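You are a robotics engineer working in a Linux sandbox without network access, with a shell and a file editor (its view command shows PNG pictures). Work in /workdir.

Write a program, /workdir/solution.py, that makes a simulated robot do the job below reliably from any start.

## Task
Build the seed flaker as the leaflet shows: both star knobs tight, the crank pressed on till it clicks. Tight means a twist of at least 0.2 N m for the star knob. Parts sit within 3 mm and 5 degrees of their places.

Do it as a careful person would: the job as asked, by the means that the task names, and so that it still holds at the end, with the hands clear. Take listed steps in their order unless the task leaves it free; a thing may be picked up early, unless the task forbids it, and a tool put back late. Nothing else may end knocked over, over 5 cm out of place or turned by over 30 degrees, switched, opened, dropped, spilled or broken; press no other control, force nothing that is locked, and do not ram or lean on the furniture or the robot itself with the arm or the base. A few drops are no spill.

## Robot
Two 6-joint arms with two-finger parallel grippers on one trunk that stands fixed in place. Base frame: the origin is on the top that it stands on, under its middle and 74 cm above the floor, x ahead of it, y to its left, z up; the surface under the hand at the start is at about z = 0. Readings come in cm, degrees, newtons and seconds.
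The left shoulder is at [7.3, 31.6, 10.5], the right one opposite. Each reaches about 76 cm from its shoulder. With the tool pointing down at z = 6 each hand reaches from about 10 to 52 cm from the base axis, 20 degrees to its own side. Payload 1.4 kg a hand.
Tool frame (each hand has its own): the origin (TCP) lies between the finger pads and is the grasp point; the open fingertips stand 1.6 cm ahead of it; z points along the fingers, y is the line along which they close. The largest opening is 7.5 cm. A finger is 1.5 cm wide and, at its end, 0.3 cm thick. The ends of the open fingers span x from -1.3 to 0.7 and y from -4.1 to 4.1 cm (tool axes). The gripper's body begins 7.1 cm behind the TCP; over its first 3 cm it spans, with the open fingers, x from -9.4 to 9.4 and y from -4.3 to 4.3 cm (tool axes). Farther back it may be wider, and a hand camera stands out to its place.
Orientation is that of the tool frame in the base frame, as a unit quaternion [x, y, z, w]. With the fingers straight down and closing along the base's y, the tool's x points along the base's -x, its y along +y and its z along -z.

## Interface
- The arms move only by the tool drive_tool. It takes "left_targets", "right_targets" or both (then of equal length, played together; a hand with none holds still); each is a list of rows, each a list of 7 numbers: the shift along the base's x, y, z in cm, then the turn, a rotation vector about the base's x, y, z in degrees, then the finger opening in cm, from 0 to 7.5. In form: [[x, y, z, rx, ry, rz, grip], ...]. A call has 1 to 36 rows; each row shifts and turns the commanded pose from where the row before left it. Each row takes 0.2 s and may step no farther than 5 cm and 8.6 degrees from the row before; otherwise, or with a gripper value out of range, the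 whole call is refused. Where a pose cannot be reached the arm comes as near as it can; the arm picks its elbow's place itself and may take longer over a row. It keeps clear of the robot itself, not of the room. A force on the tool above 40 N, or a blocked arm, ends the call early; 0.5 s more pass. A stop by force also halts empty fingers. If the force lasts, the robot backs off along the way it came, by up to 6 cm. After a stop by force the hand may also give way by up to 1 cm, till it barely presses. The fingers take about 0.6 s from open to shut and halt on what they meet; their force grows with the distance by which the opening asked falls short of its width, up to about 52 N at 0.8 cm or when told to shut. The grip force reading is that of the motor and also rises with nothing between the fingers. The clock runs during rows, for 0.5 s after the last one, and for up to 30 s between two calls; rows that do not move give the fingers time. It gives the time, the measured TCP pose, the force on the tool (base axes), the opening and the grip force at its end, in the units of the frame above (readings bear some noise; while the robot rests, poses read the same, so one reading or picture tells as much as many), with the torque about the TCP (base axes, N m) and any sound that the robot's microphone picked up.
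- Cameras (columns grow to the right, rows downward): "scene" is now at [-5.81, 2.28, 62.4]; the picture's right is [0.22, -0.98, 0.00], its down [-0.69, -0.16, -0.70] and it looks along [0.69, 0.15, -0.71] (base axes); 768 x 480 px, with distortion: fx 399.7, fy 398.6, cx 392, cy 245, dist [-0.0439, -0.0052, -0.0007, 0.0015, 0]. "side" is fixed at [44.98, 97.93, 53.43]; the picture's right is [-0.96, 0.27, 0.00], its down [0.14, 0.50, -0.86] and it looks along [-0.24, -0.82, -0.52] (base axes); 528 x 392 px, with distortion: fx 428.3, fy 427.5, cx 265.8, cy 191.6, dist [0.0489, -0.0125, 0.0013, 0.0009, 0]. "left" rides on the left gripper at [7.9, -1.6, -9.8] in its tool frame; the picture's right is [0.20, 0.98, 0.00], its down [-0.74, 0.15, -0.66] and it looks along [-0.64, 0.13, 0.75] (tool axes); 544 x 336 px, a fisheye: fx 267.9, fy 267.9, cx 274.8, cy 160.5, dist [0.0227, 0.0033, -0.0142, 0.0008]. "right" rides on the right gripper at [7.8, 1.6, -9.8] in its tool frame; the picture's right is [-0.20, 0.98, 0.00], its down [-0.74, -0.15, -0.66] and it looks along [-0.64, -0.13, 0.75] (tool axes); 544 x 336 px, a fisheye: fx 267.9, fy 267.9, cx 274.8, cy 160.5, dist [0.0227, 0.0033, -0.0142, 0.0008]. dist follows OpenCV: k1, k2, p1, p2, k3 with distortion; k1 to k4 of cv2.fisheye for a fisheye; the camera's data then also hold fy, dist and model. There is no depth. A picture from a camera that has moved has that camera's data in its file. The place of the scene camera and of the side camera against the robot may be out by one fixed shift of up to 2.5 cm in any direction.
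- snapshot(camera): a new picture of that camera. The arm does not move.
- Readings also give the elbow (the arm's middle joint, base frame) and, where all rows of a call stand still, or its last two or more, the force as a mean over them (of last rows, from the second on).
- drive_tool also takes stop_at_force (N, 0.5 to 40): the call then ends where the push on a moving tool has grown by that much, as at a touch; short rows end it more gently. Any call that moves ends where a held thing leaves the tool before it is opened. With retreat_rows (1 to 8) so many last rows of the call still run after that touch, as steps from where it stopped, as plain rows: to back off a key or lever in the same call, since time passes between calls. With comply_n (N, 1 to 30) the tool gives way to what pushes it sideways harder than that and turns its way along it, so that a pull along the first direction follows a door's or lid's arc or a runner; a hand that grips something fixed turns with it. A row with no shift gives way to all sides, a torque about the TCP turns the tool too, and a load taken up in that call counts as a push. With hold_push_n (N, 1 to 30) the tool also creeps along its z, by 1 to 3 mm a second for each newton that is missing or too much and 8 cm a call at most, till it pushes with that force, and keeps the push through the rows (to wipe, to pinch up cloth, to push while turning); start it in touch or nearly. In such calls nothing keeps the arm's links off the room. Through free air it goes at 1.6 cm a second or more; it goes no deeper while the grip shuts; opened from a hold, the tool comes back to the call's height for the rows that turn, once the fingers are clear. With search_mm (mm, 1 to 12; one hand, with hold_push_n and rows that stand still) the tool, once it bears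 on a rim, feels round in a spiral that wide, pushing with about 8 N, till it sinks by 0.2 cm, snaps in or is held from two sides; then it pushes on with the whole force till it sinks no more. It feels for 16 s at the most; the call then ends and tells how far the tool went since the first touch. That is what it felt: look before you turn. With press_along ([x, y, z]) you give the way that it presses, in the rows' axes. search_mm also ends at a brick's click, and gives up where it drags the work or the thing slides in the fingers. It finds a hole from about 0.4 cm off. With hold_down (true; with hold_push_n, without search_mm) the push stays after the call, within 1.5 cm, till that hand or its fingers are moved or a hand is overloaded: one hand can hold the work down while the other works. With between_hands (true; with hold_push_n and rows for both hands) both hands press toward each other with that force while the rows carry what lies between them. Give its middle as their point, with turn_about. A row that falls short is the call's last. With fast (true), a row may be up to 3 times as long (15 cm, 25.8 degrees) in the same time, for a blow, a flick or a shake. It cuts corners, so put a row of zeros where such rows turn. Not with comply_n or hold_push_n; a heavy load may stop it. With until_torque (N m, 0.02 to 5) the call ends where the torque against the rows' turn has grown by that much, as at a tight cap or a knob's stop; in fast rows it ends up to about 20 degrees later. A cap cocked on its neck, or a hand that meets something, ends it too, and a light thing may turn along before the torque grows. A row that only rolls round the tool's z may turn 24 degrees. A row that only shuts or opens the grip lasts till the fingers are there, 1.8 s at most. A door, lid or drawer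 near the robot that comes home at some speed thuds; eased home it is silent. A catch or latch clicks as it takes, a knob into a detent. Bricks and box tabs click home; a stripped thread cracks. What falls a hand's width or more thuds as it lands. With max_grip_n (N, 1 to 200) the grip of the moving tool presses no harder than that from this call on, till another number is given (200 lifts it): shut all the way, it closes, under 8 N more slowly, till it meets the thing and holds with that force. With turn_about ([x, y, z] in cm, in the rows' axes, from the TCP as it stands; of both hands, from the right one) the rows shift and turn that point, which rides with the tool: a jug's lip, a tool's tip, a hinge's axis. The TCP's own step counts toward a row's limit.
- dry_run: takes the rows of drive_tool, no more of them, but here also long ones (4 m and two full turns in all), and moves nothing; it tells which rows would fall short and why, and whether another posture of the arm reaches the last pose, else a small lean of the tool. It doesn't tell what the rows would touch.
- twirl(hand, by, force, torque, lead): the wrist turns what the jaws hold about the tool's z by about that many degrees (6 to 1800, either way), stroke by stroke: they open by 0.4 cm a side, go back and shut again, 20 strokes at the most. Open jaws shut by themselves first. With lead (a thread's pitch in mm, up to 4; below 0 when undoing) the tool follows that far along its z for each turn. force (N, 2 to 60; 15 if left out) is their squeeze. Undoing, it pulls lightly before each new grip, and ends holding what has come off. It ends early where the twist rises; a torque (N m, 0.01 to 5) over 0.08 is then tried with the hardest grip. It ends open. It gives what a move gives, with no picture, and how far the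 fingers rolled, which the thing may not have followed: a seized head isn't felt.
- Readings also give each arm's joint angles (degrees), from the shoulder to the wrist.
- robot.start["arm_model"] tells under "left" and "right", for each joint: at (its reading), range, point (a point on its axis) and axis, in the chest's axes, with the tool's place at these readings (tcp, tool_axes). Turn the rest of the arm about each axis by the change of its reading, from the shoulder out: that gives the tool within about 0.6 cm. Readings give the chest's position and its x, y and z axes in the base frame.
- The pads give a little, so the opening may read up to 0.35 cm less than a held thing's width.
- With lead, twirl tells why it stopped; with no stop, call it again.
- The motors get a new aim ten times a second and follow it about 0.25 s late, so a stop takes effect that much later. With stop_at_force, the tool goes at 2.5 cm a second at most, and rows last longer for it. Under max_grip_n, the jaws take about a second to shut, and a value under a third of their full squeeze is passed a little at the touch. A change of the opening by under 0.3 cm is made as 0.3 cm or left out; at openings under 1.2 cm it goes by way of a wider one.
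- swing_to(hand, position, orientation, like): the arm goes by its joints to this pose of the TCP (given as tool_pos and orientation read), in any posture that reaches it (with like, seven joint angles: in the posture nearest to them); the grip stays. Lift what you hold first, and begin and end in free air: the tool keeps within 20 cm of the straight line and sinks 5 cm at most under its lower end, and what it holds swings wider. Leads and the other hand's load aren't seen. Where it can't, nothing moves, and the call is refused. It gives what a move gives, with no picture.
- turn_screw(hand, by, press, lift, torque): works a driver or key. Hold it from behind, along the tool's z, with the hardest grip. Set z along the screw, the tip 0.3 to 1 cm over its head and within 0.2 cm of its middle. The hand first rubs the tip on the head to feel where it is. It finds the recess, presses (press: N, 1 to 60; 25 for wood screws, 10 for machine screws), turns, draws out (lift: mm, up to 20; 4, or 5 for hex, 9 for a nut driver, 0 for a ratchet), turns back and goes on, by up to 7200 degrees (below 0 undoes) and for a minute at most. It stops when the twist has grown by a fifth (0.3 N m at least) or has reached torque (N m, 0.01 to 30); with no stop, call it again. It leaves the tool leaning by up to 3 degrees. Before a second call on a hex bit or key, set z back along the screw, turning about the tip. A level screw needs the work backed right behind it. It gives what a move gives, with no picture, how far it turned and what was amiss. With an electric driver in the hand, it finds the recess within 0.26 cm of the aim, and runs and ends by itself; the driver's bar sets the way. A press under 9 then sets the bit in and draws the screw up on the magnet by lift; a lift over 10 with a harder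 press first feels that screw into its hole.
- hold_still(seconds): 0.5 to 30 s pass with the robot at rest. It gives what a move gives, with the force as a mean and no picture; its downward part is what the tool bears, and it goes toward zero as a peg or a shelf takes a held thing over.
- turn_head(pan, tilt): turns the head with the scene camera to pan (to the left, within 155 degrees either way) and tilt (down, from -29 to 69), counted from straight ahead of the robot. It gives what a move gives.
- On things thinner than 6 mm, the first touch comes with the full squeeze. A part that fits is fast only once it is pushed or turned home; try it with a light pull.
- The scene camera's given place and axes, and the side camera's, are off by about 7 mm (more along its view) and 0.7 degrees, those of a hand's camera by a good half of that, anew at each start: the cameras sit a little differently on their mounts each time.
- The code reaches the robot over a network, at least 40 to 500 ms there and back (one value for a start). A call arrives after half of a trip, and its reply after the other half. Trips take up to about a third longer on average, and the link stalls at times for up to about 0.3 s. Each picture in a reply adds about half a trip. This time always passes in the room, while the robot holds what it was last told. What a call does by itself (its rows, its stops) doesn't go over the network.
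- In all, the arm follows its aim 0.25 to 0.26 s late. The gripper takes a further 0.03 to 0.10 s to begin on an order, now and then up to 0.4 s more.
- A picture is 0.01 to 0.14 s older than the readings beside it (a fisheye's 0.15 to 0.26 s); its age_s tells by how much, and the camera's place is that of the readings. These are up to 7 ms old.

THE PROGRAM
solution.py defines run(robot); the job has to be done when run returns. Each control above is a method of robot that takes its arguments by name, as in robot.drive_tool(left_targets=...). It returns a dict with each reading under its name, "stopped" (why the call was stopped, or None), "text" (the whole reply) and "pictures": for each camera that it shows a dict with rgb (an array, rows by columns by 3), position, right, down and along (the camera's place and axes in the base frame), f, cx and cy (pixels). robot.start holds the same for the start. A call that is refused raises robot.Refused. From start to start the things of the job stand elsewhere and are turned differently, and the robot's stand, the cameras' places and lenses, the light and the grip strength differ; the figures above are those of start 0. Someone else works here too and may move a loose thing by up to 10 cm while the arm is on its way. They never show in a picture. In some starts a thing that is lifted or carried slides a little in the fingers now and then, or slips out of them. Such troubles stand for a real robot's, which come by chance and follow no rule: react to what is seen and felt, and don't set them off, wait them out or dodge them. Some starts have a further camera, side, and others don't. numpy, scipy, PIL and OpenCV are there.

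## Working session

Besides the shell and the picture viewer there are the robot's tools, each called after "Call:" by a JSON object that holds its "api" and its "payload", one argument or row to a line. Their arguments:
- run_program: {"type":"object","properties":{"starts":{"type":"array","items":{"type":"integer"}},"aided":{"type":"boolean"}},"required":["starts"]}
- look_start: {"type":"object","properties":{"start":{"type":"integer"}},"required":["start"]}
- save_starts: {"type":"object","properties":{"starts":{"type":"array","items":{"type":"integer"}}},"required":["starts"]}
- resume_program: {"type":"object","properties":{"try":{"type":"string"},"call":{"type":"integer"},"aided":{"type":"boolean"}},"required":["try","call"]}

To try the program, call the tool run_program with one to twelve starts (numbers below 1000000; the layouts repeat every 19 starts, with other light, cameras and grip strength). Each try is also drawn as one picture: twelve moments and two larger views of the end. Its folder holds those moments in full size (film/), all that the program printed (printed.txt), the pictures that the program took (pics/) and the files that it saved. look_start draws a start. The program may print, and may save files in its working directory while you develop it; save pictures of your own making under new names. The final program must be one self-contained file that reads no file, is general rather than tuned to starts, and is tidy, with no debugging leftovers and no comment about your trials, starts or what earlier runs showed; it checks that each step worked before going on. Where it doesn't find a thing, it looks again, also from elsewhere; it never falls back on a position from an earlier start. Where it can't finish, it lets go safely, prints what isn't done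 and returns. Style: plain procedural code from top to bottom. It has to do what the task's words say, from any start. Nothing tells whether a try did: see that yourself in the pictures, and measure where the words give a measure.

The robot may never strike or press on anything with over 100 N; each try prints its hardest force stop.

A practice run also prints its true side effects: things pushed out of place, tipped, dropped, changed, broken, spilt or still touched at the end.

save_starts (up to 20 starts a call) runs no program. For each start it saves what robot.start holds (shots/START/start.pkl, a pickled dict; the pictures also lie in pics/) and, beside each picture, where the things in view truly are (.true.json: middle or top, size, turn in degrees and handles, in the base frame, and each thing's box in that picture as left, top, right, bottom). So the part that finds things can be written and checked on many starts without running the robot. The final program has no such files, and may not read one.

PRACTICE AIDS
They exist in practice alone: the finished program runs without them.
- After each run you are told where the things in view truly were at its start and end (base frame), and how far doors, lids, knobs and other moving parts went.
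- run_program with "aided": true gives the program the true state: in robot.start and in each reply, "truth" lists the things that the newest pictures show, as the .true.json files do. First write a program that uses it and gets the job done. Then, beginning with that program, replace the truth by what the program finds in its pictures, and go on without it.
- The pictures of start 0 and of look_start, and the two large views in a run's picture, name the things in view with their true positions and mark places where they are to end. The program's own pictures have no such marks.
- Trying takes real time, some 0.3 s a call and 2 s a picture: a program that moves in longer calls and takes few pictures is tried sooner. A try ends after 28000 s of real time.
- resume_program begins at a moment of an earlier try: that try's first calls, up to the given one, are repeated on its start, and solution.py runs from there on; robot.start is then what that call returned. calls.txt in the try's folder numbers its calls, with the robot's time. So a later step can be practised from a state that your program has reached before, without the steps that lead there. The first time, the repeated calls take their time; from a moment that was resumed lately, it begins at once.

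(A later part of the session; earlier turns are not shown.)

View /workdir/v/all0.png

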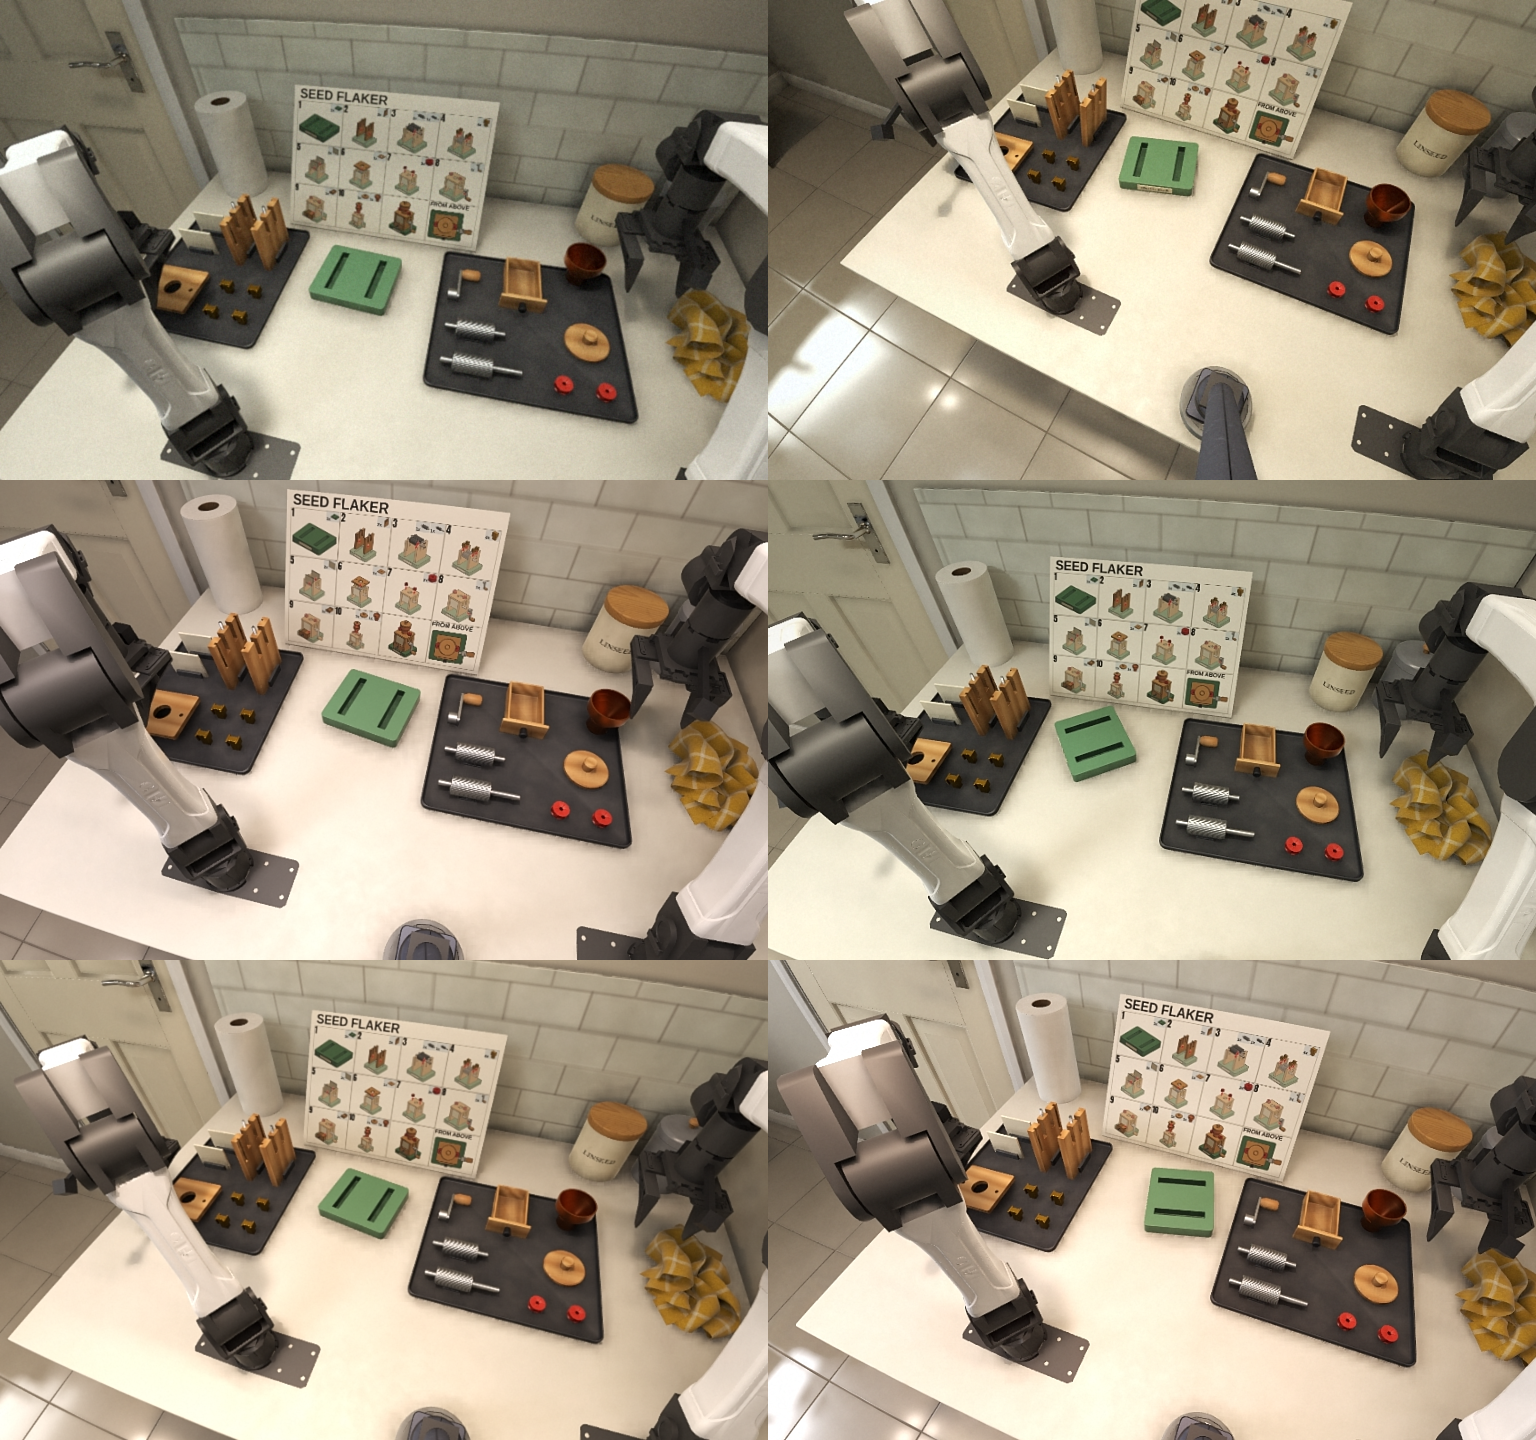

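```bash
cd /workdir; python3 -c "
import json,pickle,glob
for s in range(19):
    d=pickle.load(open(f'shots/{s}/start.pkl','rb'))
    t=json.load(open(f'shots/{s}/pics/000_scene.true.json'))['things']
    print(s,list(d['pictures']),d['left_tool_pos'],d['right_tool_pos'],d['head pan, tilt'],d['chest position'], d['pictures']['scene']['position'])
    print('   ',' | '.join(f\"{x['name'].split()[-1] if 'roller' not in x['name'] else x['name'][:4]} {x['centre'][0]},{x['centre'][1]} y{x['yaw']:.0f}\" for x in t))
" | cut -c1-620
```

```text
0 ['scene', 'right', 'left', 'side'] [19.59, 52.44, 12.27] [39.71, -29.58, 12.42] [12.6, 45.3] [-0.01, 0.01, 10.51] [-5.81  2.28 62.4 ]
    foot 40.7,20.4 y85 | side 44.5,45.5 y-90 | panel 42.0,55.2 y-90 | block 33.0,44.0 y-90 | block 27.0,44.0 y-90 | side 44.5,39.0 y90 | panel 47.5,55.2 y-90 | block 33.0,38.2 y-90 | block 27.0,38.2 y-90 | long 26.5,-4.4 y0 | shor 33.2,-3.0 y0 | top 30.5,54.5 y-90 | hopper 49.7,-21.7 y-171 | lid 34.8,-22.0 y-90 | drawer 44.4,-11.0 y-90 | knob 26.0,-17.5 y-90
1 ['scene', 'right', 'left', 'side'] [19.15, 62.71, 11.73] [39.69, -29.53, 12.51] [25.1, 59.4] [-0.01, 0.0, 10.51] [-8.37  3.57 60.08]
    foot 39.5,26.9 y-74 | side 43.0,51.4 y-86 | panel 39.8,60.9 y-86 | block 31.6,49.1 y-86 | block 25.7,48.7 y-86 | side 43.4,44.1 y94 | panel 45.3,61.3 y-86 | block 32.0,43.3 y-86 | block 26.0,42.9 y-86 | long 26.5,0.6 y0 | shor 33.2,2.0 y0 | top 28.4,59.4 y-86 | hopper 44.3,-16.4 y-109 | lid 34.8,-17.0 y-90 | drawer 44.4,-6.0 y-90 | knob 26.0,-12.5 y-90
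2 ['scene', 'right', 'left', 'side'] [20.2, 52.12, 12.58] [39.66, -29.55, 12.44] [12.5, 53.7] [0.01, -0.01, 10.51] [-6.92  2.01 60.95]
    foot 40.0,16.9 y80 | side 43.3,45.8 y-89 | panel 40.6,55.5 y-89 | block 31.9,44.1 y-89 | block 25.9,43.9 y-89 | side 43.5,39.3 y91 | panel 46.1,55.6 y-89 | block 32.0,38.3 y-89 | block 26.0,38.1 y-89 | long 26.5,-4.4 y0 | shor 33.2,-3.0 y0 | top 29.1,54.5 y-89 | hopper 45.1,-24.7 y32 | lid 34.8,-22.0 y-90 | drawer 44.4,-11.0 y-90 | knob 26.0,-17.5 y-90
3 ['scene', 'right', 'left', 'side'] [16.9, 53.8, 12.08] [39.72, -29.58, 12.42] [11.0, 47.3] [-0.01, -0.01, 10.49] [-6.    1.94 62.03]
    foot 41.4,25.8 y-145 | side 43.9,50.4 y-89 | panel 41.1,60.1 y-89 | block 32.4,48.6 y-89 | block 26.4,48.5 y-89 | side 44.1,43.9 y91 | panel 46.6,60.2 y-89 | block 32.6,42.8 y-89 | block 26.6,42.7 y-89 | long 26.5,-0.1 y0 | shor 33.2,1.3 y0 | top 29.7,59.0 y-89 | hopper 46.0,-18.1 y-90 | lid 34.8,-17.7 y-90 | drawer 44.4,-6.6 y-90 | knob 26.0,-13.2 y-90
4 ['scene', 'right', 'left', 'side'] [20.43, 62.2, 10.91] [39.68, -29.58, 12.41] [16.0, 50.6] [0.01, 0.0, 10.51] [-6.62  2.69 61.48]
    foot 39.6,23.2 y81 | side 43.6,50.4 y-88 | panel 40.8,60.0 y-88 | block 32.2,48.5 y-88 | block 26.2,48.3 y-88 | side 43.8,44.0 y92 | panel 46.3,60.1 y-88 | block 32.4,42.6 y-88 | block 26.4,42.4 y-88 | long 26.5,0.6 y0 | shor 33.2,2.0 y0 | top 29.4,58.9 y-88 | hopper 46.0,-17.5 y-90 | lid 34.8,-17.0 y-90 | drawer 44.4,-6.0 y-90 | knob 26.0,-12.5 y-90
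5 ['scene', 'right', 'left', 'side'] [20.36, 52.27, 12.6] [39.33, -29.62, 12.77] [19.3, 52.0] [0.01, 0.0, 10.51] [-6.98  3.16 61.24]
    foot 40.6,15.4 y-165 | side 43.4,45.9 y-88 | panel 40.5,55.5 y-88 | block 31.9,44.0 y-88 | block 25.9,43.7 y-88 | side 43.6,39.4 y92 | panel 46.0,55.7 y-88 | block 32.1,38.2 y-88 | block 26.1,38.0 y-88 | long 26.5,-4.4 y0 | shor 33.2,-3.0 y0 | top 29.1,54.4 y-88 | hopper 48.3,-21.1 y158 | lid 34.8,-22.0 y-90 | drawer 44.4,-11.0 y-90 | knob 26.0,-17.5 y-90
6 ['scene', 'right', 'left', 'side'] [19.11, 62.61, 12.74] [39.56, -29.55, 12.54] [27.6, 55.7] [-0.01, 0.0, 10.51] [-8.02  4.17 60.63]
    foot 33.0,27.6 y-175 | side 39.2,48.3 y-91 | panel 36.9,58.1 y-91 | block 27.7,47.0 y-91 | block 21.7,47.1 y-91 | side 39.1,41.8 y89 | panel 42.4,58.0 y-91 | block 27.5,41.2 y-91 | block 21.5,41.3 y-91 | long 21.5,0.6 y0 | shor 28.2,2.0 y0 | top 25.4,57.6 y-91 | hopper 42.1,-15.9 y-19 | lid 29.8,-17.0 y-90 | drawer 39.4,-6.0 y-90 | knob 21.0,-12.5 y-90
7 ['scene', 'right', 'left', 'side'] [16.61, 53.95, 12.2] [39.32, -29.58, 12.6] [19.1, 57.4] [0.01, 0.02, 10.5] [-7.75  2.85 60.36]
    foot 39.8,24.5 y-174 | side 43.9,51.3 y-90 | panel 41.4,61.1 y-90 | block 32.4,49.8 y-90 | block 26.4,49.8 y-90 | side 43.9,44.8 y90 | panel 46.9,61.1 y-90 | block 32.4,44.0 y-90 | block 26.4,44.0 y-90 | long 26.5,0.6 y0 | shor 33.2,2.0 y0 | top 29.9,60.3 y-90 | hopper 49.4,-15.9 y-173 | lid 34.8,-17.0 y-90 | drawer 44.4,-6.0 y-90 | knob 26.0,-12.5 y-90
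8 ['scene', 'right', 'left', 'side'] [19.4, 62.54, 11.58] [39.62, -29.61, 12.44] [21.4, 55.7] [0.01, 0.02, 10.5] [-7.62  3.29 60.64]
    foot 35.3,23.1 y-108 | side 38.7,49.2 y-87 | panel 35.7,58.8 y-87 | block 27.3,47.1 y-87 | block 21.3,46.7 y-87 | side 39.1,42.7 y93 | panel 41.2,59.1 y-87 | block 27.6,41.3 y-87 | block 21.7,41.0 y-87 | long 21.5,0.6 y0 | shor 28.2,2.0 y0 | top 24.3,57.4 y-87 | hopper 45.0,-18.6 y-95 | lid 29.8,-17.0 y-90 | drawer 39.4,-6.0 y-90 | knob 21.0,-12.5 y-90
9 ['scene', 'right', 'left', 'side'] [19.25, 52.7, 12.15] [39.73, -29.59, 12.49] [16.2, 50.1] [-0.01, 0.01, 10.49] [-6.58  2.75 61.55]
    foot 39.4,22.0 y95 | side 43.5,45.8 y-86 | panel 40.4,55.3 y-86 | block 32.1,43.6 y-86 | block 26.1,43.2 y-86 | side 43.9,39.3 y94 | panel 45.9,55.7 y-86 | block 32.5,37.8 y-86 | block 26.5,37.4 y-86 | long 26.5,-4.4 y0 | shor 33.2,-3.0 y0 | top 29.0,53.9 y-86 | hopper 47.6,-21.2 y-14 | lid 34.8,-22.0 y-90 | drawer 44.4,-11.0 y-90 | knob 35.4,-13.5 y68
10 ['scene', 'right', 'left', 'side'] [20.68, 52.05, 12.1] [39.68, -29.59, 12.46] [12.5, 53.7] [-0.0, -0.01, 10.5] [-6.91  2.01 60.96]
    foot 40.7,18.1 y106 | side 42.9,44.7 y-82 | panel 39.2,54.0 y-82 | block 31.7,41.7 y-82 | block 25.8,40.9 y-82 | side 43.8,38.3 y98 | panel 44.6,54.8 y-82 | block 32.5,36.0 y-82 | block 26.6,35.2 y-82 | long 26.5,-4.4 y0 | shor 33.2,-3.0 y0 | top 27.9,51.8 y-82 | hopper 49.0,-23.5 y21 | lid 34.8,-22.0 y-90 | drawer 44.4,-11.0 y-90 | knob 26.0,-17.5 y-90
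11 ['scene', 'right', 'left', 'side'] [19.71, 52.63, 12.09] [39.75, -29.6, 12.44] [15.1, 47.5] [-0.0, 0.01, 10.49] [-6.18  2.65 62.01]
    foot 36.0,21.5 y-97 | side 43.1,43.9 y-91 | panel 40.7,53.6 y-91 | block 31.6,42.5 y-91 | block 25.6,42.5 y-91 | side 43.0,37.4 y89 | panel 46.2,53.6 y-91 | block 31.5,36.7 y-91 | block 25.5,36.7 y-91 | long 26.5,-4.4 y0 | shor 33.2,-3.0 y0 | top 29.2,53.0 y-91 | hopper 48.3,-26.5 y11 | lid 34.8,-22.0 y-90 | drawer 44.4,-11.0 y-90 | knob 26.0,-17.5 y-90
12 ['scene', 'right', 'left', 'side'] [19.97, 52.37, 12.13] [39.74, -29.65, 12.45] [16.9, 50.3] [-0.03, 0.01, 10.5] [-6.63  2.85 61.53]
    foot 40.6,19.2 y-86 | side 43.9,43.4 y-92 | panel 41.6,53.2 y-92 | block 32.3,42.2 y-92 | block 26.3,42.4 y-92 | side 43.7,36.9 y88 | panel 47.1,53.1 y-92 | block 32.2,36.4 y-92 | block 26.2,36.6 y-92 | long 26.5,-4.4 y0 | shor 33.2,-3.0 y0 | top 30.1,52.8 y-92 | hopper 46.0,-22.5 y-90 | lid 34.8,-22.0 y-90 | drawer 43.2,-10.7 y-90 | knob 26.0,-17.5 y-90
13 ['scene', 'right', 'left', 'side'] [19.23, 52.62, 12.12] [39.66, -29.55, 12.44] [21.9, 57.7] [0.02, -0.01, 10.5] [-7.92  3.24 60.33]
    foot 37.9,22.4 y179 | side 44.5,45.5 y-90 | panel 42.0,55.2 y-90 | block 33.0,44.0 y-90 | block 27.0,44.0 y-90 | side 44.5,39.0 y90 | panel 47.5,55.2 y-90 | block 33.0,38.2 y-90 | block 27.0,38.2 y-90 | long 26.5,-4.4 y0 | shor 33.2,-3.0 y0 | top 30.5,54.5 y-90 | hopper 44.5,-25.7 y-171 | lid 34.8,-22.0 y-90 | drawer 44.4,-11.0 y-90 | knob 35.3,-12.8 y-71
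14 ['scene', 'right', 'left', 'side'] [16.89, 53.68, 12.04] [39.65, -29.55, 12.42] [13.5, 57.6] [-0.0, -0.01, 10.49] [-7.53  2.04 60.34]
    foot 41.1,25.5 y19 | side 44.5,50.5 y-90 | panel 42.0,60.2 y-90 | block 33.0,49.0 y-90 | block 27.0,49.0 y-90 | side 44.5,44.0 y90 | panel 47.5,60.2 y-90 | block 33.0,43.2 y-90 | block 27.0,43.2 y-90 | long 26.5,0.6 y0 | shor 33.2,2.0 y0 | top 30.5,59.5 y-90 | hopper 50.0,-18.1 y-48 | lid 34.8,-17.0 y-90 | drawer 44.4,-6.0 y-90 | knob 26.0,-12.5 y-90
15 ['scene', 'right', 'left', 'side'] [18.96, 62.73, 12.26] [39.77, -29.55, 12.42] [19.6, 53.6] [-0.01, -0.0, 10.5] [-7.21  3.12 60.98]
    foot 35.7,24.9 y128 | side 39.1,50.3 y-90 | panel 36.6,60.0 y-90 | block 27.6,48.8 y-90 | block 21.6,48.8 y-90 | side 39.1,43.8 y90 | panel 42.1,60.0 y-90 | block 27.6,43.0 y-90 | block 21.6,43.0 y-90 | long 21.5,0.6 y0 | shor 28.2,2.0 y0 | top 25.1,59.3 y-90 | hopper 42.0,-20.1 y-79 | lid 29.8,-17.0 y-90 | drawer 39.4,-6.0 y-90 | knob 21.0,-12.5 y-90
16 ['scene', 'right', 'left', 'side'] [18.97, 52.88, 12.08] [39.79, -29.5, 12.44] [10.2, 52.7] [-0.0, -0.0, 10.5] [-6.7   1.68 61.12]
    foot 38.7,21.9 y-102 | side 44.3,45.9 y-91 | panel 41.9,55.7 y-91 | block 32.8,44.6 y-91 | block 26.8,44.6 y-91 | side 44.2,40.3 y89 | panel 47.4,55.7 y-91 | block 32.7,38.8 y-91 | block 26.7,38.8 y-91 | long 26.5,-4.4 y0 | shor 33.2,-3.0 y0 | top 30.4,55.1 y-91 | hopper 46.0,-22.5 y-90 | lid 34.8,-22.0 y-90 | drawer 44.4,-11.0 y-90 | knob 26.0,-17.5 y-90
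17 ['scene', 'right', 'left', 'side'] [18.91, 62.9, 12.04] [39.75, -29.61, 12.43] [25.0, 50.7] [-0.0, 0.0, 10.5] [-7.18  4.12 61.45]
    foot 39.1,31.0 y-102 | side 44.5,55.5 y-90 | panel 42.0,65.2 y-90 | block 33.0,54.0 y-90 | block 27.0,54.0 y-90 | side 44.5,49.0 y90 | panel 47.5,65.2 y-90 | block 33.0,48.2 y-90 | block 27.0,48.2 y-90 | long 26.5,5.6 y0 | shor 33.2,7.0 y0 | top 30.5,64.5 y-90 | hopper 47.6,-15.3 y63 | lid 34.8,-12.0 y-90 | drawer 44.4,-1.0 y-90 | knob 26.0,-7.5 y-90
18 ['scene', 'right', 'left', 'side'] [16.28, 53.96, 12.92] [39.73, -29.65, 12.46] [32.3, 58.1] [-0.02, -0.01, 10.48] [-8.7   4.62 60.27]
    foot 36.4,24.3 y-70 | side 38.7,48.6 y-91 | panel 36.4,58.4 y-91 | block 27.2,47.4 y-91 | block 21.2,47.5 y-91 | side 38.6,42.1 y89 | panel 41.9,58.3 y-91 | block 27.1,41.6 y-91 | block 21.1,41.7 y-91 | long 21.5,0.6 y0 | shor 28.2,2.0 y0 | top 24.9,57.9 y-91 | hopper 41.0,-17.5 y-90 | lid 29.8,-17.0 y-90 | drawer 39.4,-6.0 y-90 | knob 21.0,-12.5 y-90
```

```bash
cd /workdir; cat > geo.py <<'EOF'
import numpy as np, cv2, json
from scipy.spatial.transform import Rotation as Rot
def camR(c): return np.array([c['right'],c['down'],c['along']],float)
def project(c,P):
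    P=np.atleast_2d(np.asarray(P,float)); q=(P-np.asarray(c['position']))@camR(c).T
    d=c['dist']
    if c['model']=='fisheye':
        r=np.hypot(q[:,0],q[:,1])+1e-12; t=np.arctan2(r,q[:,2]); t2=t*t
        s=t*(1+t2*(d[0]+t2*(d[1]+t2*(d[2]+t2*d[3]))))/r
        x,y=q[:,0]*s,q[:,1]*s
    else:
        a,b=q[:,0]/q[:,2],q[:,1]/q[:,2]; r2=a*a+b*b; k=1+r2*(d[0]+r2*(d[1]+r2*d[4]))
        x=a*k+2*d[2]*a*b+d[3]*(r2+2*a*a); y=b*k+d[2]*(r2+2*b*b)+2*d[3]*a*b
    return np.c_[c['f']*x+c['cx'],c['fy']*y+c['cy']]
def rays(c,uv):
    uv=np.atleast_2d(np.asarray(uv,float)); K=np.array([[c['f'],0,c['cx']],[0,c['fy'],c['cy']],[0,0,1]])
    d=np.array(c['dist'],float)
    if c['model']=='fisheye':
        x=(uv[:,0]-c['cx'])/c['f'];y=(uv[:,1]-c['cy'])/c['fy'];td=np.hypot(x,y)+1e-12;t=td.copy()
        for _ in range(12):
            t2=t*t; t=td/(1+t2*(d[0]+t2*(d[1]+t2*(d[2]+t2*d[3]))))
        v=np.c_[x/td*np.sin(t),y/td*np.sin(t),np.cos(t)]
    else:
        n=cv2.undistortPoints(uv[:,None],K,d)[:,0]; v=np.c_[n,np.ones(len(n))]
    v=v@camR(c); return v/np.linalg.norm(v,axis=1,keepdims=True)
def onz(c,uv,z):
    v=rays(c,uv);p=np.asarray(c['position']);return p+v*((z-p[2])/v[:,2])[:,None]
def tri(obs):
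    A=np.zeros((3,3));b=np.zeros(3)
    for c,uv in obs:
        v=rays(c,uv)[0];M=np.eye(3)-np.outer(v,v);A+=M;b+=M@np.asarray(c['position'])
    return np.linalg.solve(A,b)
EOF
python3 -c "
from geo import *
c=json.load(open('shots/0/pics/000_scene.json'));s=json.load(open('shots/0/pics/000_side.json'))
print(onz(c,[[291,225],[476,250]],0))
print(onz(s,[[88,318],[122,200]],0))
print(tri([(c,[499,102]),(s,[14,66])]))
print(onz(c,[[308,245],[403,262],[387,316],[310,297]],2.6))
"
```

```text
[[ 5.56822805e+01  4.00891029e+01  0.00000000e+00]
 [ 5.69228208e+01 -2.34458778e+00  7.10542736e-15]]
[[59.01323203 42.61557365  0.        ]
 [53.93216783  6.85601423  0.        ]]
[69.45828954 -1.79918823 28.91945909]
[[48.0379263  32.52523644  2.6       ]
 [47.68086964 11.99858774  2.6       ]
 [34.2107998  12.17568447  2.6       ]
 [35.17886316 27.18992394  2.6       ]]
```

```bash
cd /workdir; cat > solution.py <<'EOF'
import numpy as np, time, os, sys
from scipy.spatial.transform import Rotation as Rot
DOWN=Rot.from_quat([0,1,0,0])
def run(robot):
    print(os.getcwd(), os.listdir('.'), sys.version, [a for a in dir(robot) if not a.startswith('__')])
    st=robot.start
    cmd={h:[np.array(st[h+'_tool_pos']),Rot.from_quat(st[h+'_orientation'])] for h in('left','right')}
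    def go(h,p,R,g=7.5,**k):
        p=np.array(p,float);d=p-cmd[h][0];r=(R*cmd[h][1].inv()).as_rotvec(degrees=True)
        n=int(max(1,np.ceil(np.linalg.norm(d)/3),np.ceil(np.linalg.norm(r)/7)))
        rows=[[*(d/n),*(r/n),g]]*n+[[0,0,0,0,0,0,g]]*2
        t=time.time()
        o=robot.drive_tool(**{h+'_targets':[[float(x) for x in q] for q in rows]},**k)
        cmd[h]=[p,R]
        print('go',p.round(1),'->',o[h+'_tool_pos'],(Rot.from_quat(o[h+'_orientation'])*R.inv()).as_rotvec(degrees=True).round(1),o['stopped'],list(o['pictures']),round(time.time()-t,1),o['time'])
        return o
    o=go('left',[22,45,28],DOWN)
    print(o['text']); print(list(o))
    R=Rot.from_euler('y',-27,degrees=True)*DOWN
    nrm=np.array([-np.cos(np.radians(22.5)),0,np.sin(np.radians(22.5))]);up=np.array([nrm[2],0,-nrm[0]])
    go('left',[40,30,30],R)
    for s,ys in ((23,(33,23,13,4)),(14,(4,13,23,31)),(6,(29,21,13,5))):
        for y in ys:
            p=np.array([56,y,0])+up*s+nrm*5
            go('left',p,R)
            t=time.time(); o=robot.snapshot(camera='left'); print(list(o),time.time()-t)
EOF
```

```text
(no output)
```

Call:
{"api": "run_program", "payload": {
  "starts": [0]
}}

```text
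start 0: the program ran to its end; ended at 26 s after 26 calls; force stops 1, the hardest at 40 N; side effects: none; picture: runs/002_start0/film.png
truly, at the start (base frame, cm): flaker foot middle [40.7, 20.4, 1.3], turned 85.0 degrees; flaker side middle [44.5, 45.5, 7.0], turned -90.0 degrees; guard panel middle [42.0, 55.2, 3.4], turned -90.0 degrees; bearing block middle [33.0, 44.0, 1.9], turned -90.0 degrees; bearing block middle [27.0, 44.0, 1.9], turned -90.0 degrees; flaker side middle [44.5, 39.0, 7.0], turned 90.0 degrees; guard panel middle [47.5, 55.2, 3.4], turned -90.0 degrees; bearing block middle [33.0, 38.2, 1.9], turned -90.0 degrees; bearing block middle [27.0, 38.2, 1.9], turned -90.0 degrees; long roller middle [26.5, -4.4, 2.0], turned 0.0 degrees; short roller middle [33.2, -3.0, 2.0], turned 0.0 degrees; flaker top middle [30.5, 54.5, 1.9], turned -90.0 degrees; seed hopper middle [49.7, -21.7, 3.9], turned -171.0 degrees; hopper lid middle [34.8, -22.0, 2.1], turned -90.0 degrees; flake drawer middle [44.4, -11.0, 2.2], turned -90.0 degrees; star knob middle [26.0, -17.5, 1.2], turned -90.0 degrees
truly, at the end (base frame, cm): flaker foot middle [40.7, 20.4, 1.3], turned 85.0 degrees; flaker side middle [43.8, 48.1, 7.0], turned -87.0 degrees; guard panel middle [41.5, 58.4, 3.4], turned -87.0 degrees; bearing block middle [33.1, 46.7, 1.9], turned -87.0 degrees; bearing block middle [27.1, 46.4, 1.9], turned -87.0 degrees; flaker side middle [43.5, 41.5, 7.0], turned 93.0 degrees; guard panel middle [47.0, 58.7, 3.4], turned -87.0 degrees; bearing block middle [33.4, 41.0, 1.9], turned -87.0 degrees; bearing block middle [27.5, 40.6, 1.9], turned -87.0 degrees; long roller middle [26.5, -4.4, 2.0], turned 0.0 degrees; short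 roller middle [33.2, -3.0, 2.0], turned 0.0 degrees; flaker top middle [30.0, 57.1, 1.9], turned -87.0 degrees; seed hopper middle [49.7, -21.7, 3.9], turned -171.0 degrees; hopper lid middle [34.8, -22.0, 2.1], turned -90.0 degrees; flake drawer middle [44.4, -11.0, 2.2], turned -90.0 degrees; star knob middle [26.0, -17.5, 1.2], turned -90.0 degrees
0.01, 0.01, 10.51]
chest axes: [[1.0, 0.0, 0.0], [0.0, 1.0, 0.0], [0.0, 0.0, 1.0]]
head pan, tilt: [12.6, 45.3]
['stopped', 'text', 'time', 'left_tool_pos', 'left_orientation', 'left_wrist_force', 'left_wrist_torque', 'left_grip_width', 'left_grip_force', 'left_joint angles', 'left_elbow', 'left hand out of reach, approached as far as the arm can', 'right_tool_pos', 'right_orientation', 'right_wrist_force', 'right_wrist_torque', 'right_grip_width', 'right_grip_force', 'right_joint angles', 'right_elbow', "left joints allow a turn about the tool's z of", 'chest position', 'chest axes', 'head pan, tilt', 'pictures']
go [40. 30. 30.] -> [38.01, 34.68, 19.96] [-0.2  0.8 -0.1] None [] 1.4 3.8
go [60.2 33.  23.2] -> [58.91, 37.96, 14.39] [ 0.3 -2.  -0.2] None [] 1.4 6.5
['stopped', 'text', 'taken', 'pictures'] 1.2801291942596436
go [60.2 23.  23.2] -> [58.83, 27.84, 12.9] [-0.1  0.7 -0.2] None [] 1.1 8.5
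['stopped', 'text', 'taken', 'pictures'] 0.8084757328033447
go [60.2 13.  23.2] -> [58.5, 20.24, 12.93] [-0.   0.3 -0.4] None [] 0.8 10.2
['stopped', 'text', 'taken', 'pictures'] 0.8975925445556641
go [60.2  4.  23.2] -> [58.45, 18.34, 12.95] [-0.1 -0.5 -0.5] None [] 0.5 11.2
['stopped', 'text', 'taken', 'pictures'] 0.7537219524383545
go [56.7  4.  14.8] -> [57.07, 18.14, 9.61] [-0.5 -8.4  0.2] None [] 1.0 13.0
['stopped', 'text', 'taken', 'pictures'] 1.1033177375793457
go [56.7 13.  14.8] -> [55.73, 26.53, 6.7] [-1.2 -3.3 -0.4] None [] 1.1 14.8
['stopped', 'text', 'taken', 'pictures'] 0.8090078830718994
go [56.7 23.  14.8] -> [54.9, 36.88, 5.36] [-0.4 -1.4 -0.1] None [] 1.1 16.9
['stopped', 'text', 'taken', 'pictures'] 0.8721773624420166
go [56.7 31.  14.8] -> [54.85, 44.15, 5.03] [-1.4 -0.5  1. ] None [] 1.6 18.7
['stopped', 'text', 'taken', 'pictures'] 1.095571756362915
go [53.7 29.   7.5] -> [54.01, 43.3, 3.19] [-0.8 -7.8  1.6] None [] 1.8 20.5
['stopped', 'text', 'taken', 'pictures'] 0.8429529666900635
go [53.7 21.   7.5] -> [53.51, 41.84, 3.23] [ 3.3 -7.9  3.1] stopped in row 4 (left hand): the force on the tool passed its limit at 40 N (the readings are from after the stop); the commanded pose is now the measured one [] 1.6 22.1
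['stopped', 'text', 'taken', 'pictures'] 0.9050490856170654
go [53.7 13.   7.5] -> [53.5, 35.4, 3.5] [ 4.8 -7.4  4.2] None [] 1.9 23.9
['stopped', 'text', 'taken', 'pictures'] 1.2872183322906494
go [53.7  5.   7.5] -> [53.42, 25.67, 3.5] [ 2.9 -7.9  2.8] None [] 1.4 25.7
['stopped', 'text', 'taken', 'pictures'] 0.8359866142272949
```

```bash
cd /workdir; ls runs/002_start0 runs/002_start0/pics runs/002_start0/film; head -40 runs/002_start0/printed.txt | cut -c1-400; head -5 runs/002_start0/calls.txt | cut -c1-300
```

```text
runs/002_start0:
calls.txt
film
film.png
pics
printed.txt
solution.py

runs/002_start0/film:
00_0s.png
01_0s.png
02_6s.png
03_6s.png
04_13s.png
05_13s.png
06_19s.png
07_19s.png
08_24s.png
09_24s.png
10_26s.png
11_26s.png

runs/002_start0/pics:
000_left.json
000_left.png
000_right.json
000_right.png
000_scene.json
000_scene.png
000_side.json
000_side.png
005_left.json
005_left.png
007_left.json
007_left.png
009_left.json
009_left.png
011_left.json
011_left.png
014_left.json
014_left.png
016_left.json
016_left.png
018_left.json
018_left.png
021_left.json
021_left.png
023_left.json
023_left.png
025_left.json
025_left.png
028_left.json
028_left.png
030_left.json
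030_left.png
/workdir/runs/002_start0 ['.link', 'solution.py', 'printed.txt', 'pics'] 3.13.15 (main, Aug  5 2026, 12:25:43) [GCC 15.3.0] ['Refused', '_answer', '_n', 'start']
go [22. 45. 28.] -> [20.44, 49.99, 17.49] [-0.6  0.7  0. ] None [] 0.7 1.2
time: 1.2
left_tool_pos: [20.44, 49.99, 17.49]
left_orientation: [0.0, 1.0, -0.005, -0.006]
left_wrist_force: [0.1, 1.9, -0.9]
left_wrist_torque: [-0.03, 0.04, -0.02]
left_grip_width: 7.5
left_grip_force: 0.0
left_joint angles: [-46.6, 2.2, 0.0, 91.1, 87.6, 90.1, -46.6]
left_elbow: [8.11, 32.19, 36.91]
left hand out of reach, approached as far as the arm can: row 3 (row 3: joint 4 at its end (1 is at the shoulder); short by 2.5 cm and 0.0 degrees)
right_tool_pos: [39.72, -29.56, 12.42]
right_orientation: [0.001, 1.0, 0.004, -0.008]
right_wrist_force: [0.1, 0.1, 1.0]
right_wrist_torque: [0.0, 0.01, 0.01]
right_grip_width: 7.5
right_grip_force: 0.0
right_joint angles: [0.4, 25.5, 0.0, 73.6, 81.8, 89.5, 0.5]
right_elbow: [19.41, -29.89, 34.29]
left joints allow a turn about the tool's z of: [60.0, -160.0]
chest position: [-0.01, 0.01, 10.51]
chest axes: [[1.0, 0.0, 0.0], [0.0, 1.0, 0.0], [0.0, 0.0, 1.0]]
head pan, tilt: [12.6, 45.3]
['stopped', 'text', 'time', 'left_tool_pos', 'left_orientation', 'left_wrist_force', 'left_wrist_torque', 'left_grip_width', 'left_grip_force', 'left_joint angles', 'left_elbow', 'left hand out of reach, approached as far as the arm can', 'right_tool_pos', 'right_orientation', 'right_wrist_force', 'right_wrist_torque', 'right_grip_width', 'right_grip_force', 'right_joint angles', 'right_elbow', "l
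go [40. 30. 30.] -> [38.01, 34.68, 19.96] [-0.2  0.8 -0.1] None [] 1.4 3.8
go [60.2 33.  23.2] -> [58.91, 37.96, 14.39] [ 0.3 -2.  -0.2] None [] 1.4 6.5
['stopped', 'text', 'taken', 'pictures'] 1.2801291942596436
go [60.2 23.  23.2] -> [58.83, 27.84, 12.9] [-0.1  0.7 -0.2] None [] 1.1 8.5
['stopped', 'text', 'taken', 'pictures'] 0.8084757328033447
go [60.2 13.  23.2] -> [58.5, 20.24, 12.93] [-0.   0.3 -0.4] None [] 0.8 10.2
['stopped', 'text', 'taken', 'pictures'] 0.8975925445556641
go [60.2  4.  23.2] -> [58.45, 18.34, 12.95] [-0.1 -0.5 -0.5] None [] 0.5 11.2
['stopped', 'text', 'taken', 'pictures'] 0.7537219524383545
go [56.7  4.  14.8] -> [57.07, 18.14, 9.61] [-0.5 -8.4  0.2] None [] 1.0 13.0
['stopped', 'text', 'taken', 'pictures'] 1.1033177375793457
go [56.7 13.  14.8] -> [55.73, 26.53, 6.7] [-1.2 -3.3 -0.4] None [] 1.1 14.8
['stopped', 'text', 'taken', 'pictures'] 0.8090078830718994
go [56.7 23.  14.8] -> [54.9, 36.88, 5.36] [-0.4 -1.4 -0.1] None [] 1.1 16.9
['stopped', 'text', 'taken', 'pictures'] 0.8721773624420166
1 1.2 s drive_tool
2 3.8 s drive_tool
3 6.5 s drive_tool
4 6.6 s snapshot
5 8.5 s drive_tool
```

View /workdir/runs/002_start0/film.png

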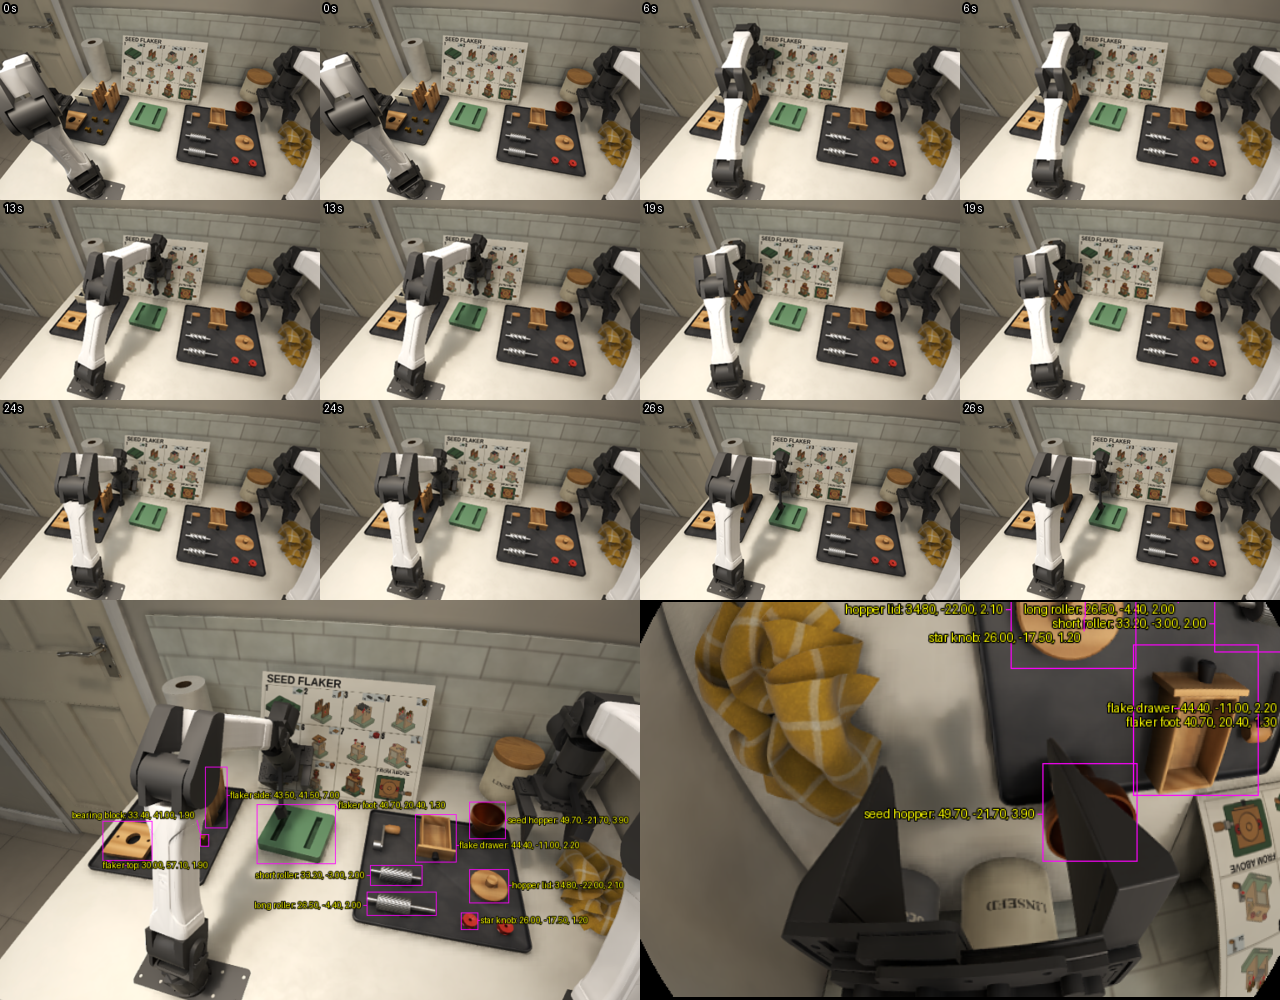

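```bash
cd /workdir; cat > kin.py <<'EOF'
import numpy as np, pickle
from scipy.spatial.transform import Rotation as Rot
J=[0,1,3,4,5,6]
DOWN=np.diag([-1.,1,-1])
def rot(v): return Rot.from_rotvec(np.asarray(v,float),degrees=True).as_matrix()
def rv(R): return Rot.from_matrix(R).as_rotvec(degrees=True)
def Rx(a): return rot([a,0,0])
def Ry(a): return rot([0,a,0])
def Rz(a): return rot([0,0,a])
class Arm:
    def __init__(s,m,chest=(0,0,10.5)):
        s.at=np.array(m['at'])[J]; s.rng=np.array(m['range'])[J]; s.pt=np.array(m['point'])[J]+chest
        s.ax=np.array(m['axis'])[J]; s.ax/=np.linalg.norm(s.ax,axis=1,keepdims=True)
        s.tcp=np.array(m['tcp'])+chest; s.R0=Rot.from_matrix(np.array(m['tool_axes']).T).as_matrix()
    def fk(s,q,full=False):
        R=np.eye(3);t=np.zeros(3);P=[];A=[]
        for i in range(6):
            P.append(R@s.pt[i]+t);A.append(R@s.ax[i])
            Q=rot(s.ax[i]*(q[i]-s.at[i])); t=t+R@(s.pt[i]-Q@s.pt[i]); R=R@Q
        if full: return R@s.tcp+t,R@s.R0,np.array(P),np.array(A)
        return R@s.tcp+t,R@s.R0
    def jac(s,q):
        p,R,P,A=s.fk(q,True)
        return p,R,np.vstack([np.cross(A,p-P).T*np.pi/180,A.T])
    def ik(s,p,R,q0=None,lim=True):
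        q=np.array(s.at if q0 is None else q0,float);W=np.array([1,1,1,.3,.3,.3])
        for _ in range(60):
            a,B,Jm=s.jac(q); e=np.r_[p-a,rv(R@B.T)]*W; Jm=Jm*W[:,None]
            if np.abs(e).max()<1e-3: break
            d=np.linalg.solve(Jm.T@Jm+1e-4*np.eye(6),Jm.T@e); q=q+d*min(1,20/np.abs(d).max())
        return q,np.linalg.norm(e),np.minimum(q-s.rng[:,0],s.rng[:,1]-q).min()
def load(s=0):
    d=pickle.load(open(f'/workdir/shots/{s}/start.pkl','rb'))
    return {h:Arm(d['arm_model'][h]) for h in('left','right')}
EOF
python3 -c "
from kin import *
np.set_printoptions(precision=2,suppress=True,linewidth=150)
A=load();L=A['left'];R=A['right']
print(L.fk([-46.6,2.2,91.1,87.6,90.1,-46.6]))
print(L.fk([0,0,90,0,90,0],True)); print(R.fk([0,0,90,0,90,0],True))
for tilt in (0,5,10,20,30,45,60,90):
    row=[]
    for r in (15,20,25,30,35,40,45,50,55,60):
        zs=[z for z in np.arange(0,45,.5) if (lambda o:o[1]<.01 and o[2]>0)(L.ik(np.array([6+r,30,z]),Ry(-tilt)@DOWN,[0,20,90,60,90,0]))]
        row.append(f'{r}:{min(zs)}-{max(zs)}' if zs else f'{r}:--')
    print(tilt,row)
"
```

```text
(array([20.44, 49.95, 17.49]), array([[-1.  ,  0.  , -0.01],
       [ 0.  ,  1.  , -0.01],
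       [ 0.01, -0.01, -1.  ]]))
(array([56.53, 29.99, 38.51]), array([[ 0.,  0.,  1.],
       [ 0.,  1., -0.],
       [-1.,  0.,  0.]]), array([[ 6.  , 30.  ,  6.41],
       [ 8.01, 30.  , 10.5 ],
       [ 8.  , 30.  , 36.91],
       [32.5 , 29.99, 42.9 ],
       [39.9 , 30.  , 46.85],
       [43.43, 30.  , 42.91]]), array([[ 0.,  0., -1.],
       [ 0.,  1.,  0.],
       [ 0.,  1.,  0.],
       [ 0.,  1., -0.],
       [-0.,  0.,  1.],
       [-1.,  0., -0.]]))
(array([ 56.54, -30.  ,  38.5 ]), array([[-0.,  0.,  1.],
       [ 0.,  1., -0.],
       [-1.,  0., -0.]]), array([[  6.  , -30.  ,   6.41],
       [  8.  , -29.99,  10.5 ],
       [  8.  , -30.  ,  36.91],
       [ 32.5 , -30.  ,  42.91],
       [ 39.91, -30.  ,  46.86],
       [ 43.43, -30.  ,  42.91]]), array([[ 0.,  0.,  1.],
       [ 0.,  1.,  0.],
       [ 0.,  1., -0.],
       [ 0.,  1., -0.],
       [ 0., -0., -1.],
       [ 1., -0., -0.]]))
0 ['15:0.0-16.5', '20:0.0-17.5', '25:0.0-17.5', '30:0.0-16.5', '35:0.0-14.5', '40:0.0-11.0', '45:0.0-5.0', '50:--', '55:--', '60:--']
5 ['15:0.0-18.0', '20:0.0-19.5', '25:0.0-19.5', '30:0.0-19.0', '35:0.0-17.0', '40:0.0-14.0', '45:0.0-9.0', '50:--', '55:--', '60:--']
10 ['15:0.0-19.5', '20:0.0-21.0', '25:0.0-21.5', '30:0.0-21.0', '35:0.0-19.5', '40:0.0-17.0', '45:0.0-12.5', '50:0.0-4.5', '55:--', '60:--']
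20 ['15:0.0-22.5', '20:0.0-24.5', '25:0.0-25.5', '30:0.0-25.5', '35:0.0-25.0', '40:0.0-22.5', '45:0.0-19.0', '50:0.0-13.5', '55:0.0-2.5', '60:--']
30 ['15:0.0-26.5', '20:0.0-29.0', '25:0.0-30.0', '30:0.0-30.5', '35:0.0-30.0', '40:0.0-28.0', '45:0.0-25.0', '50:0.0-20.0', '55:0.0-13.0', '60:0.0-1.0']
45 ['15:0.0-33.0', '20:0.0-36.0', '25:0.0-37.0', '30:0.0-37.5', '35:0.0-37.0', '40:0.0-35.5', '45:0.0-33.0', '50:0.0-29.0', '55:0.0-24.0', '60:0.0-17.0']
60 ['15:10.0-41.0', '20:3.5-43.5', '25:2.0-44.5', '30:0.0-44.5', '35:0.0-44.0', '40:0.0-42.5', '45:0.0-40.0', '50:0.0-37.0', '55:0.0-33.0', '60:0.0-28.0']
90 ['15:27.5-44.5', '20:22.0-44.5', '25:15.0-44.5', '30:14.0-44.5', '35:8.5-44.5', '40:7.5-44.5', '45:5.5-44.5', '50:2.0-44.5', '55:0.0-44.5', '60:0.0-44.5']
```

```bash
cd /workdir; cat > dev.py <<'EOF'
import numpy as np, time, sys
sys.path.insert(0,'/workdir')
from kin import *
from geo import *
np.set_printoptions(precision=2,suppress=True,linewidth=160)
class D:
    def __init__(s,robot):
        s.r=robot;s.o=robot.start;s.arm=load(0);s.g={h:s.o[h+'_grip_width'] for h in('left','right')}
    def pose(s,h): return np.array(s.o[h+'_tool_pos']),Rot.from_quat(s.o[h+'_orientation']).as_matrix()
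    def q(s,h): return np.array(s.o[h+'_joint angles'])[J]
    def rel(s,h,d,r=(0,0,0),g=None,step=3,still=2,**k):
        if g is not None: s.g[h]=g
        g=s.g[h];d=np.array(d,float);r=np.array(r,float)
        n=int(max(1,np.ceil(np.linalg.norm(d)/step),np.ceil(np.linalg.norm(r)/7)))
        rows=[[*(d/n),*(r/n),g]]*n+[[0,0,0,0,0,0,g]]*still
        s.o=s.r.drive_tool(**{h+'_targets':[[float(x) for x in q] for q in rows]},**k)
        return s.o
    def go(s,h,p,R,g=None,**k):
        a,B=s.pose(h);p=np.array(p,float)
        q,e,m=s.arm[h].ik(p,R,s.q(h))
        o=s.rel(h,p-a,rv(R@B.T),g,**k);a,B=s.pose(h)
        print('go',h,p,'err',a-p,rv(B@R.T),'marg %.0f'%m,o['stopped'],[k for k in o if 'reach' in k])
        return o
    def snap(s,c): return s.r.snapshot(camera=c)['pictures'][c]
EOF
cat > solution.py <<'EOF'
import sys; sys.path.insert(0,'/workdir')
from dev import *
def run(robot):
    d=D(robot)
    nrm=np.array([-np.cos(np.radians(22.5)),0,np.sin(np.radians(22.5))]);up=np.array([nrm[2],0,-nrm[0]])
    d.go('left',[20,50,17],DOWN)
    R=Ry(-40)@DOWN
    d.go('left',[30,40,24],Ry(-30)@DOWN)
    d.go('left',[45,28,26],R)
    for s,ys in ((23,(33,23,13)),(14,(13,23,31)),(7,(29,21,13))):
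        for y in ys:
            p=np.array([56,y,0])+up*s+nrm*4
            d.go('left',p,(Ry(-50) if s>20 else Ry(-35))@DOWN); d.snap('left')
    d.go('left',[45,20,22],R)
    d.go('left',[30,40,24],Ry(-30)@DOWN)
    d.go('right',[42,-25,22],Ry(-30)@DOWN)
    d.go('right',[48,0,24],Rz(20)@Ry(-45)@DOWN)
    for s in (23,14,7):
        p=np.array([56,4,0])+up*s+nrm*4
        d.go('right',p,Rz(20)@Ry(-55 if s>20 else -42)@DOWN); d.snap('right')
EOF
```

```text
(no output)
```

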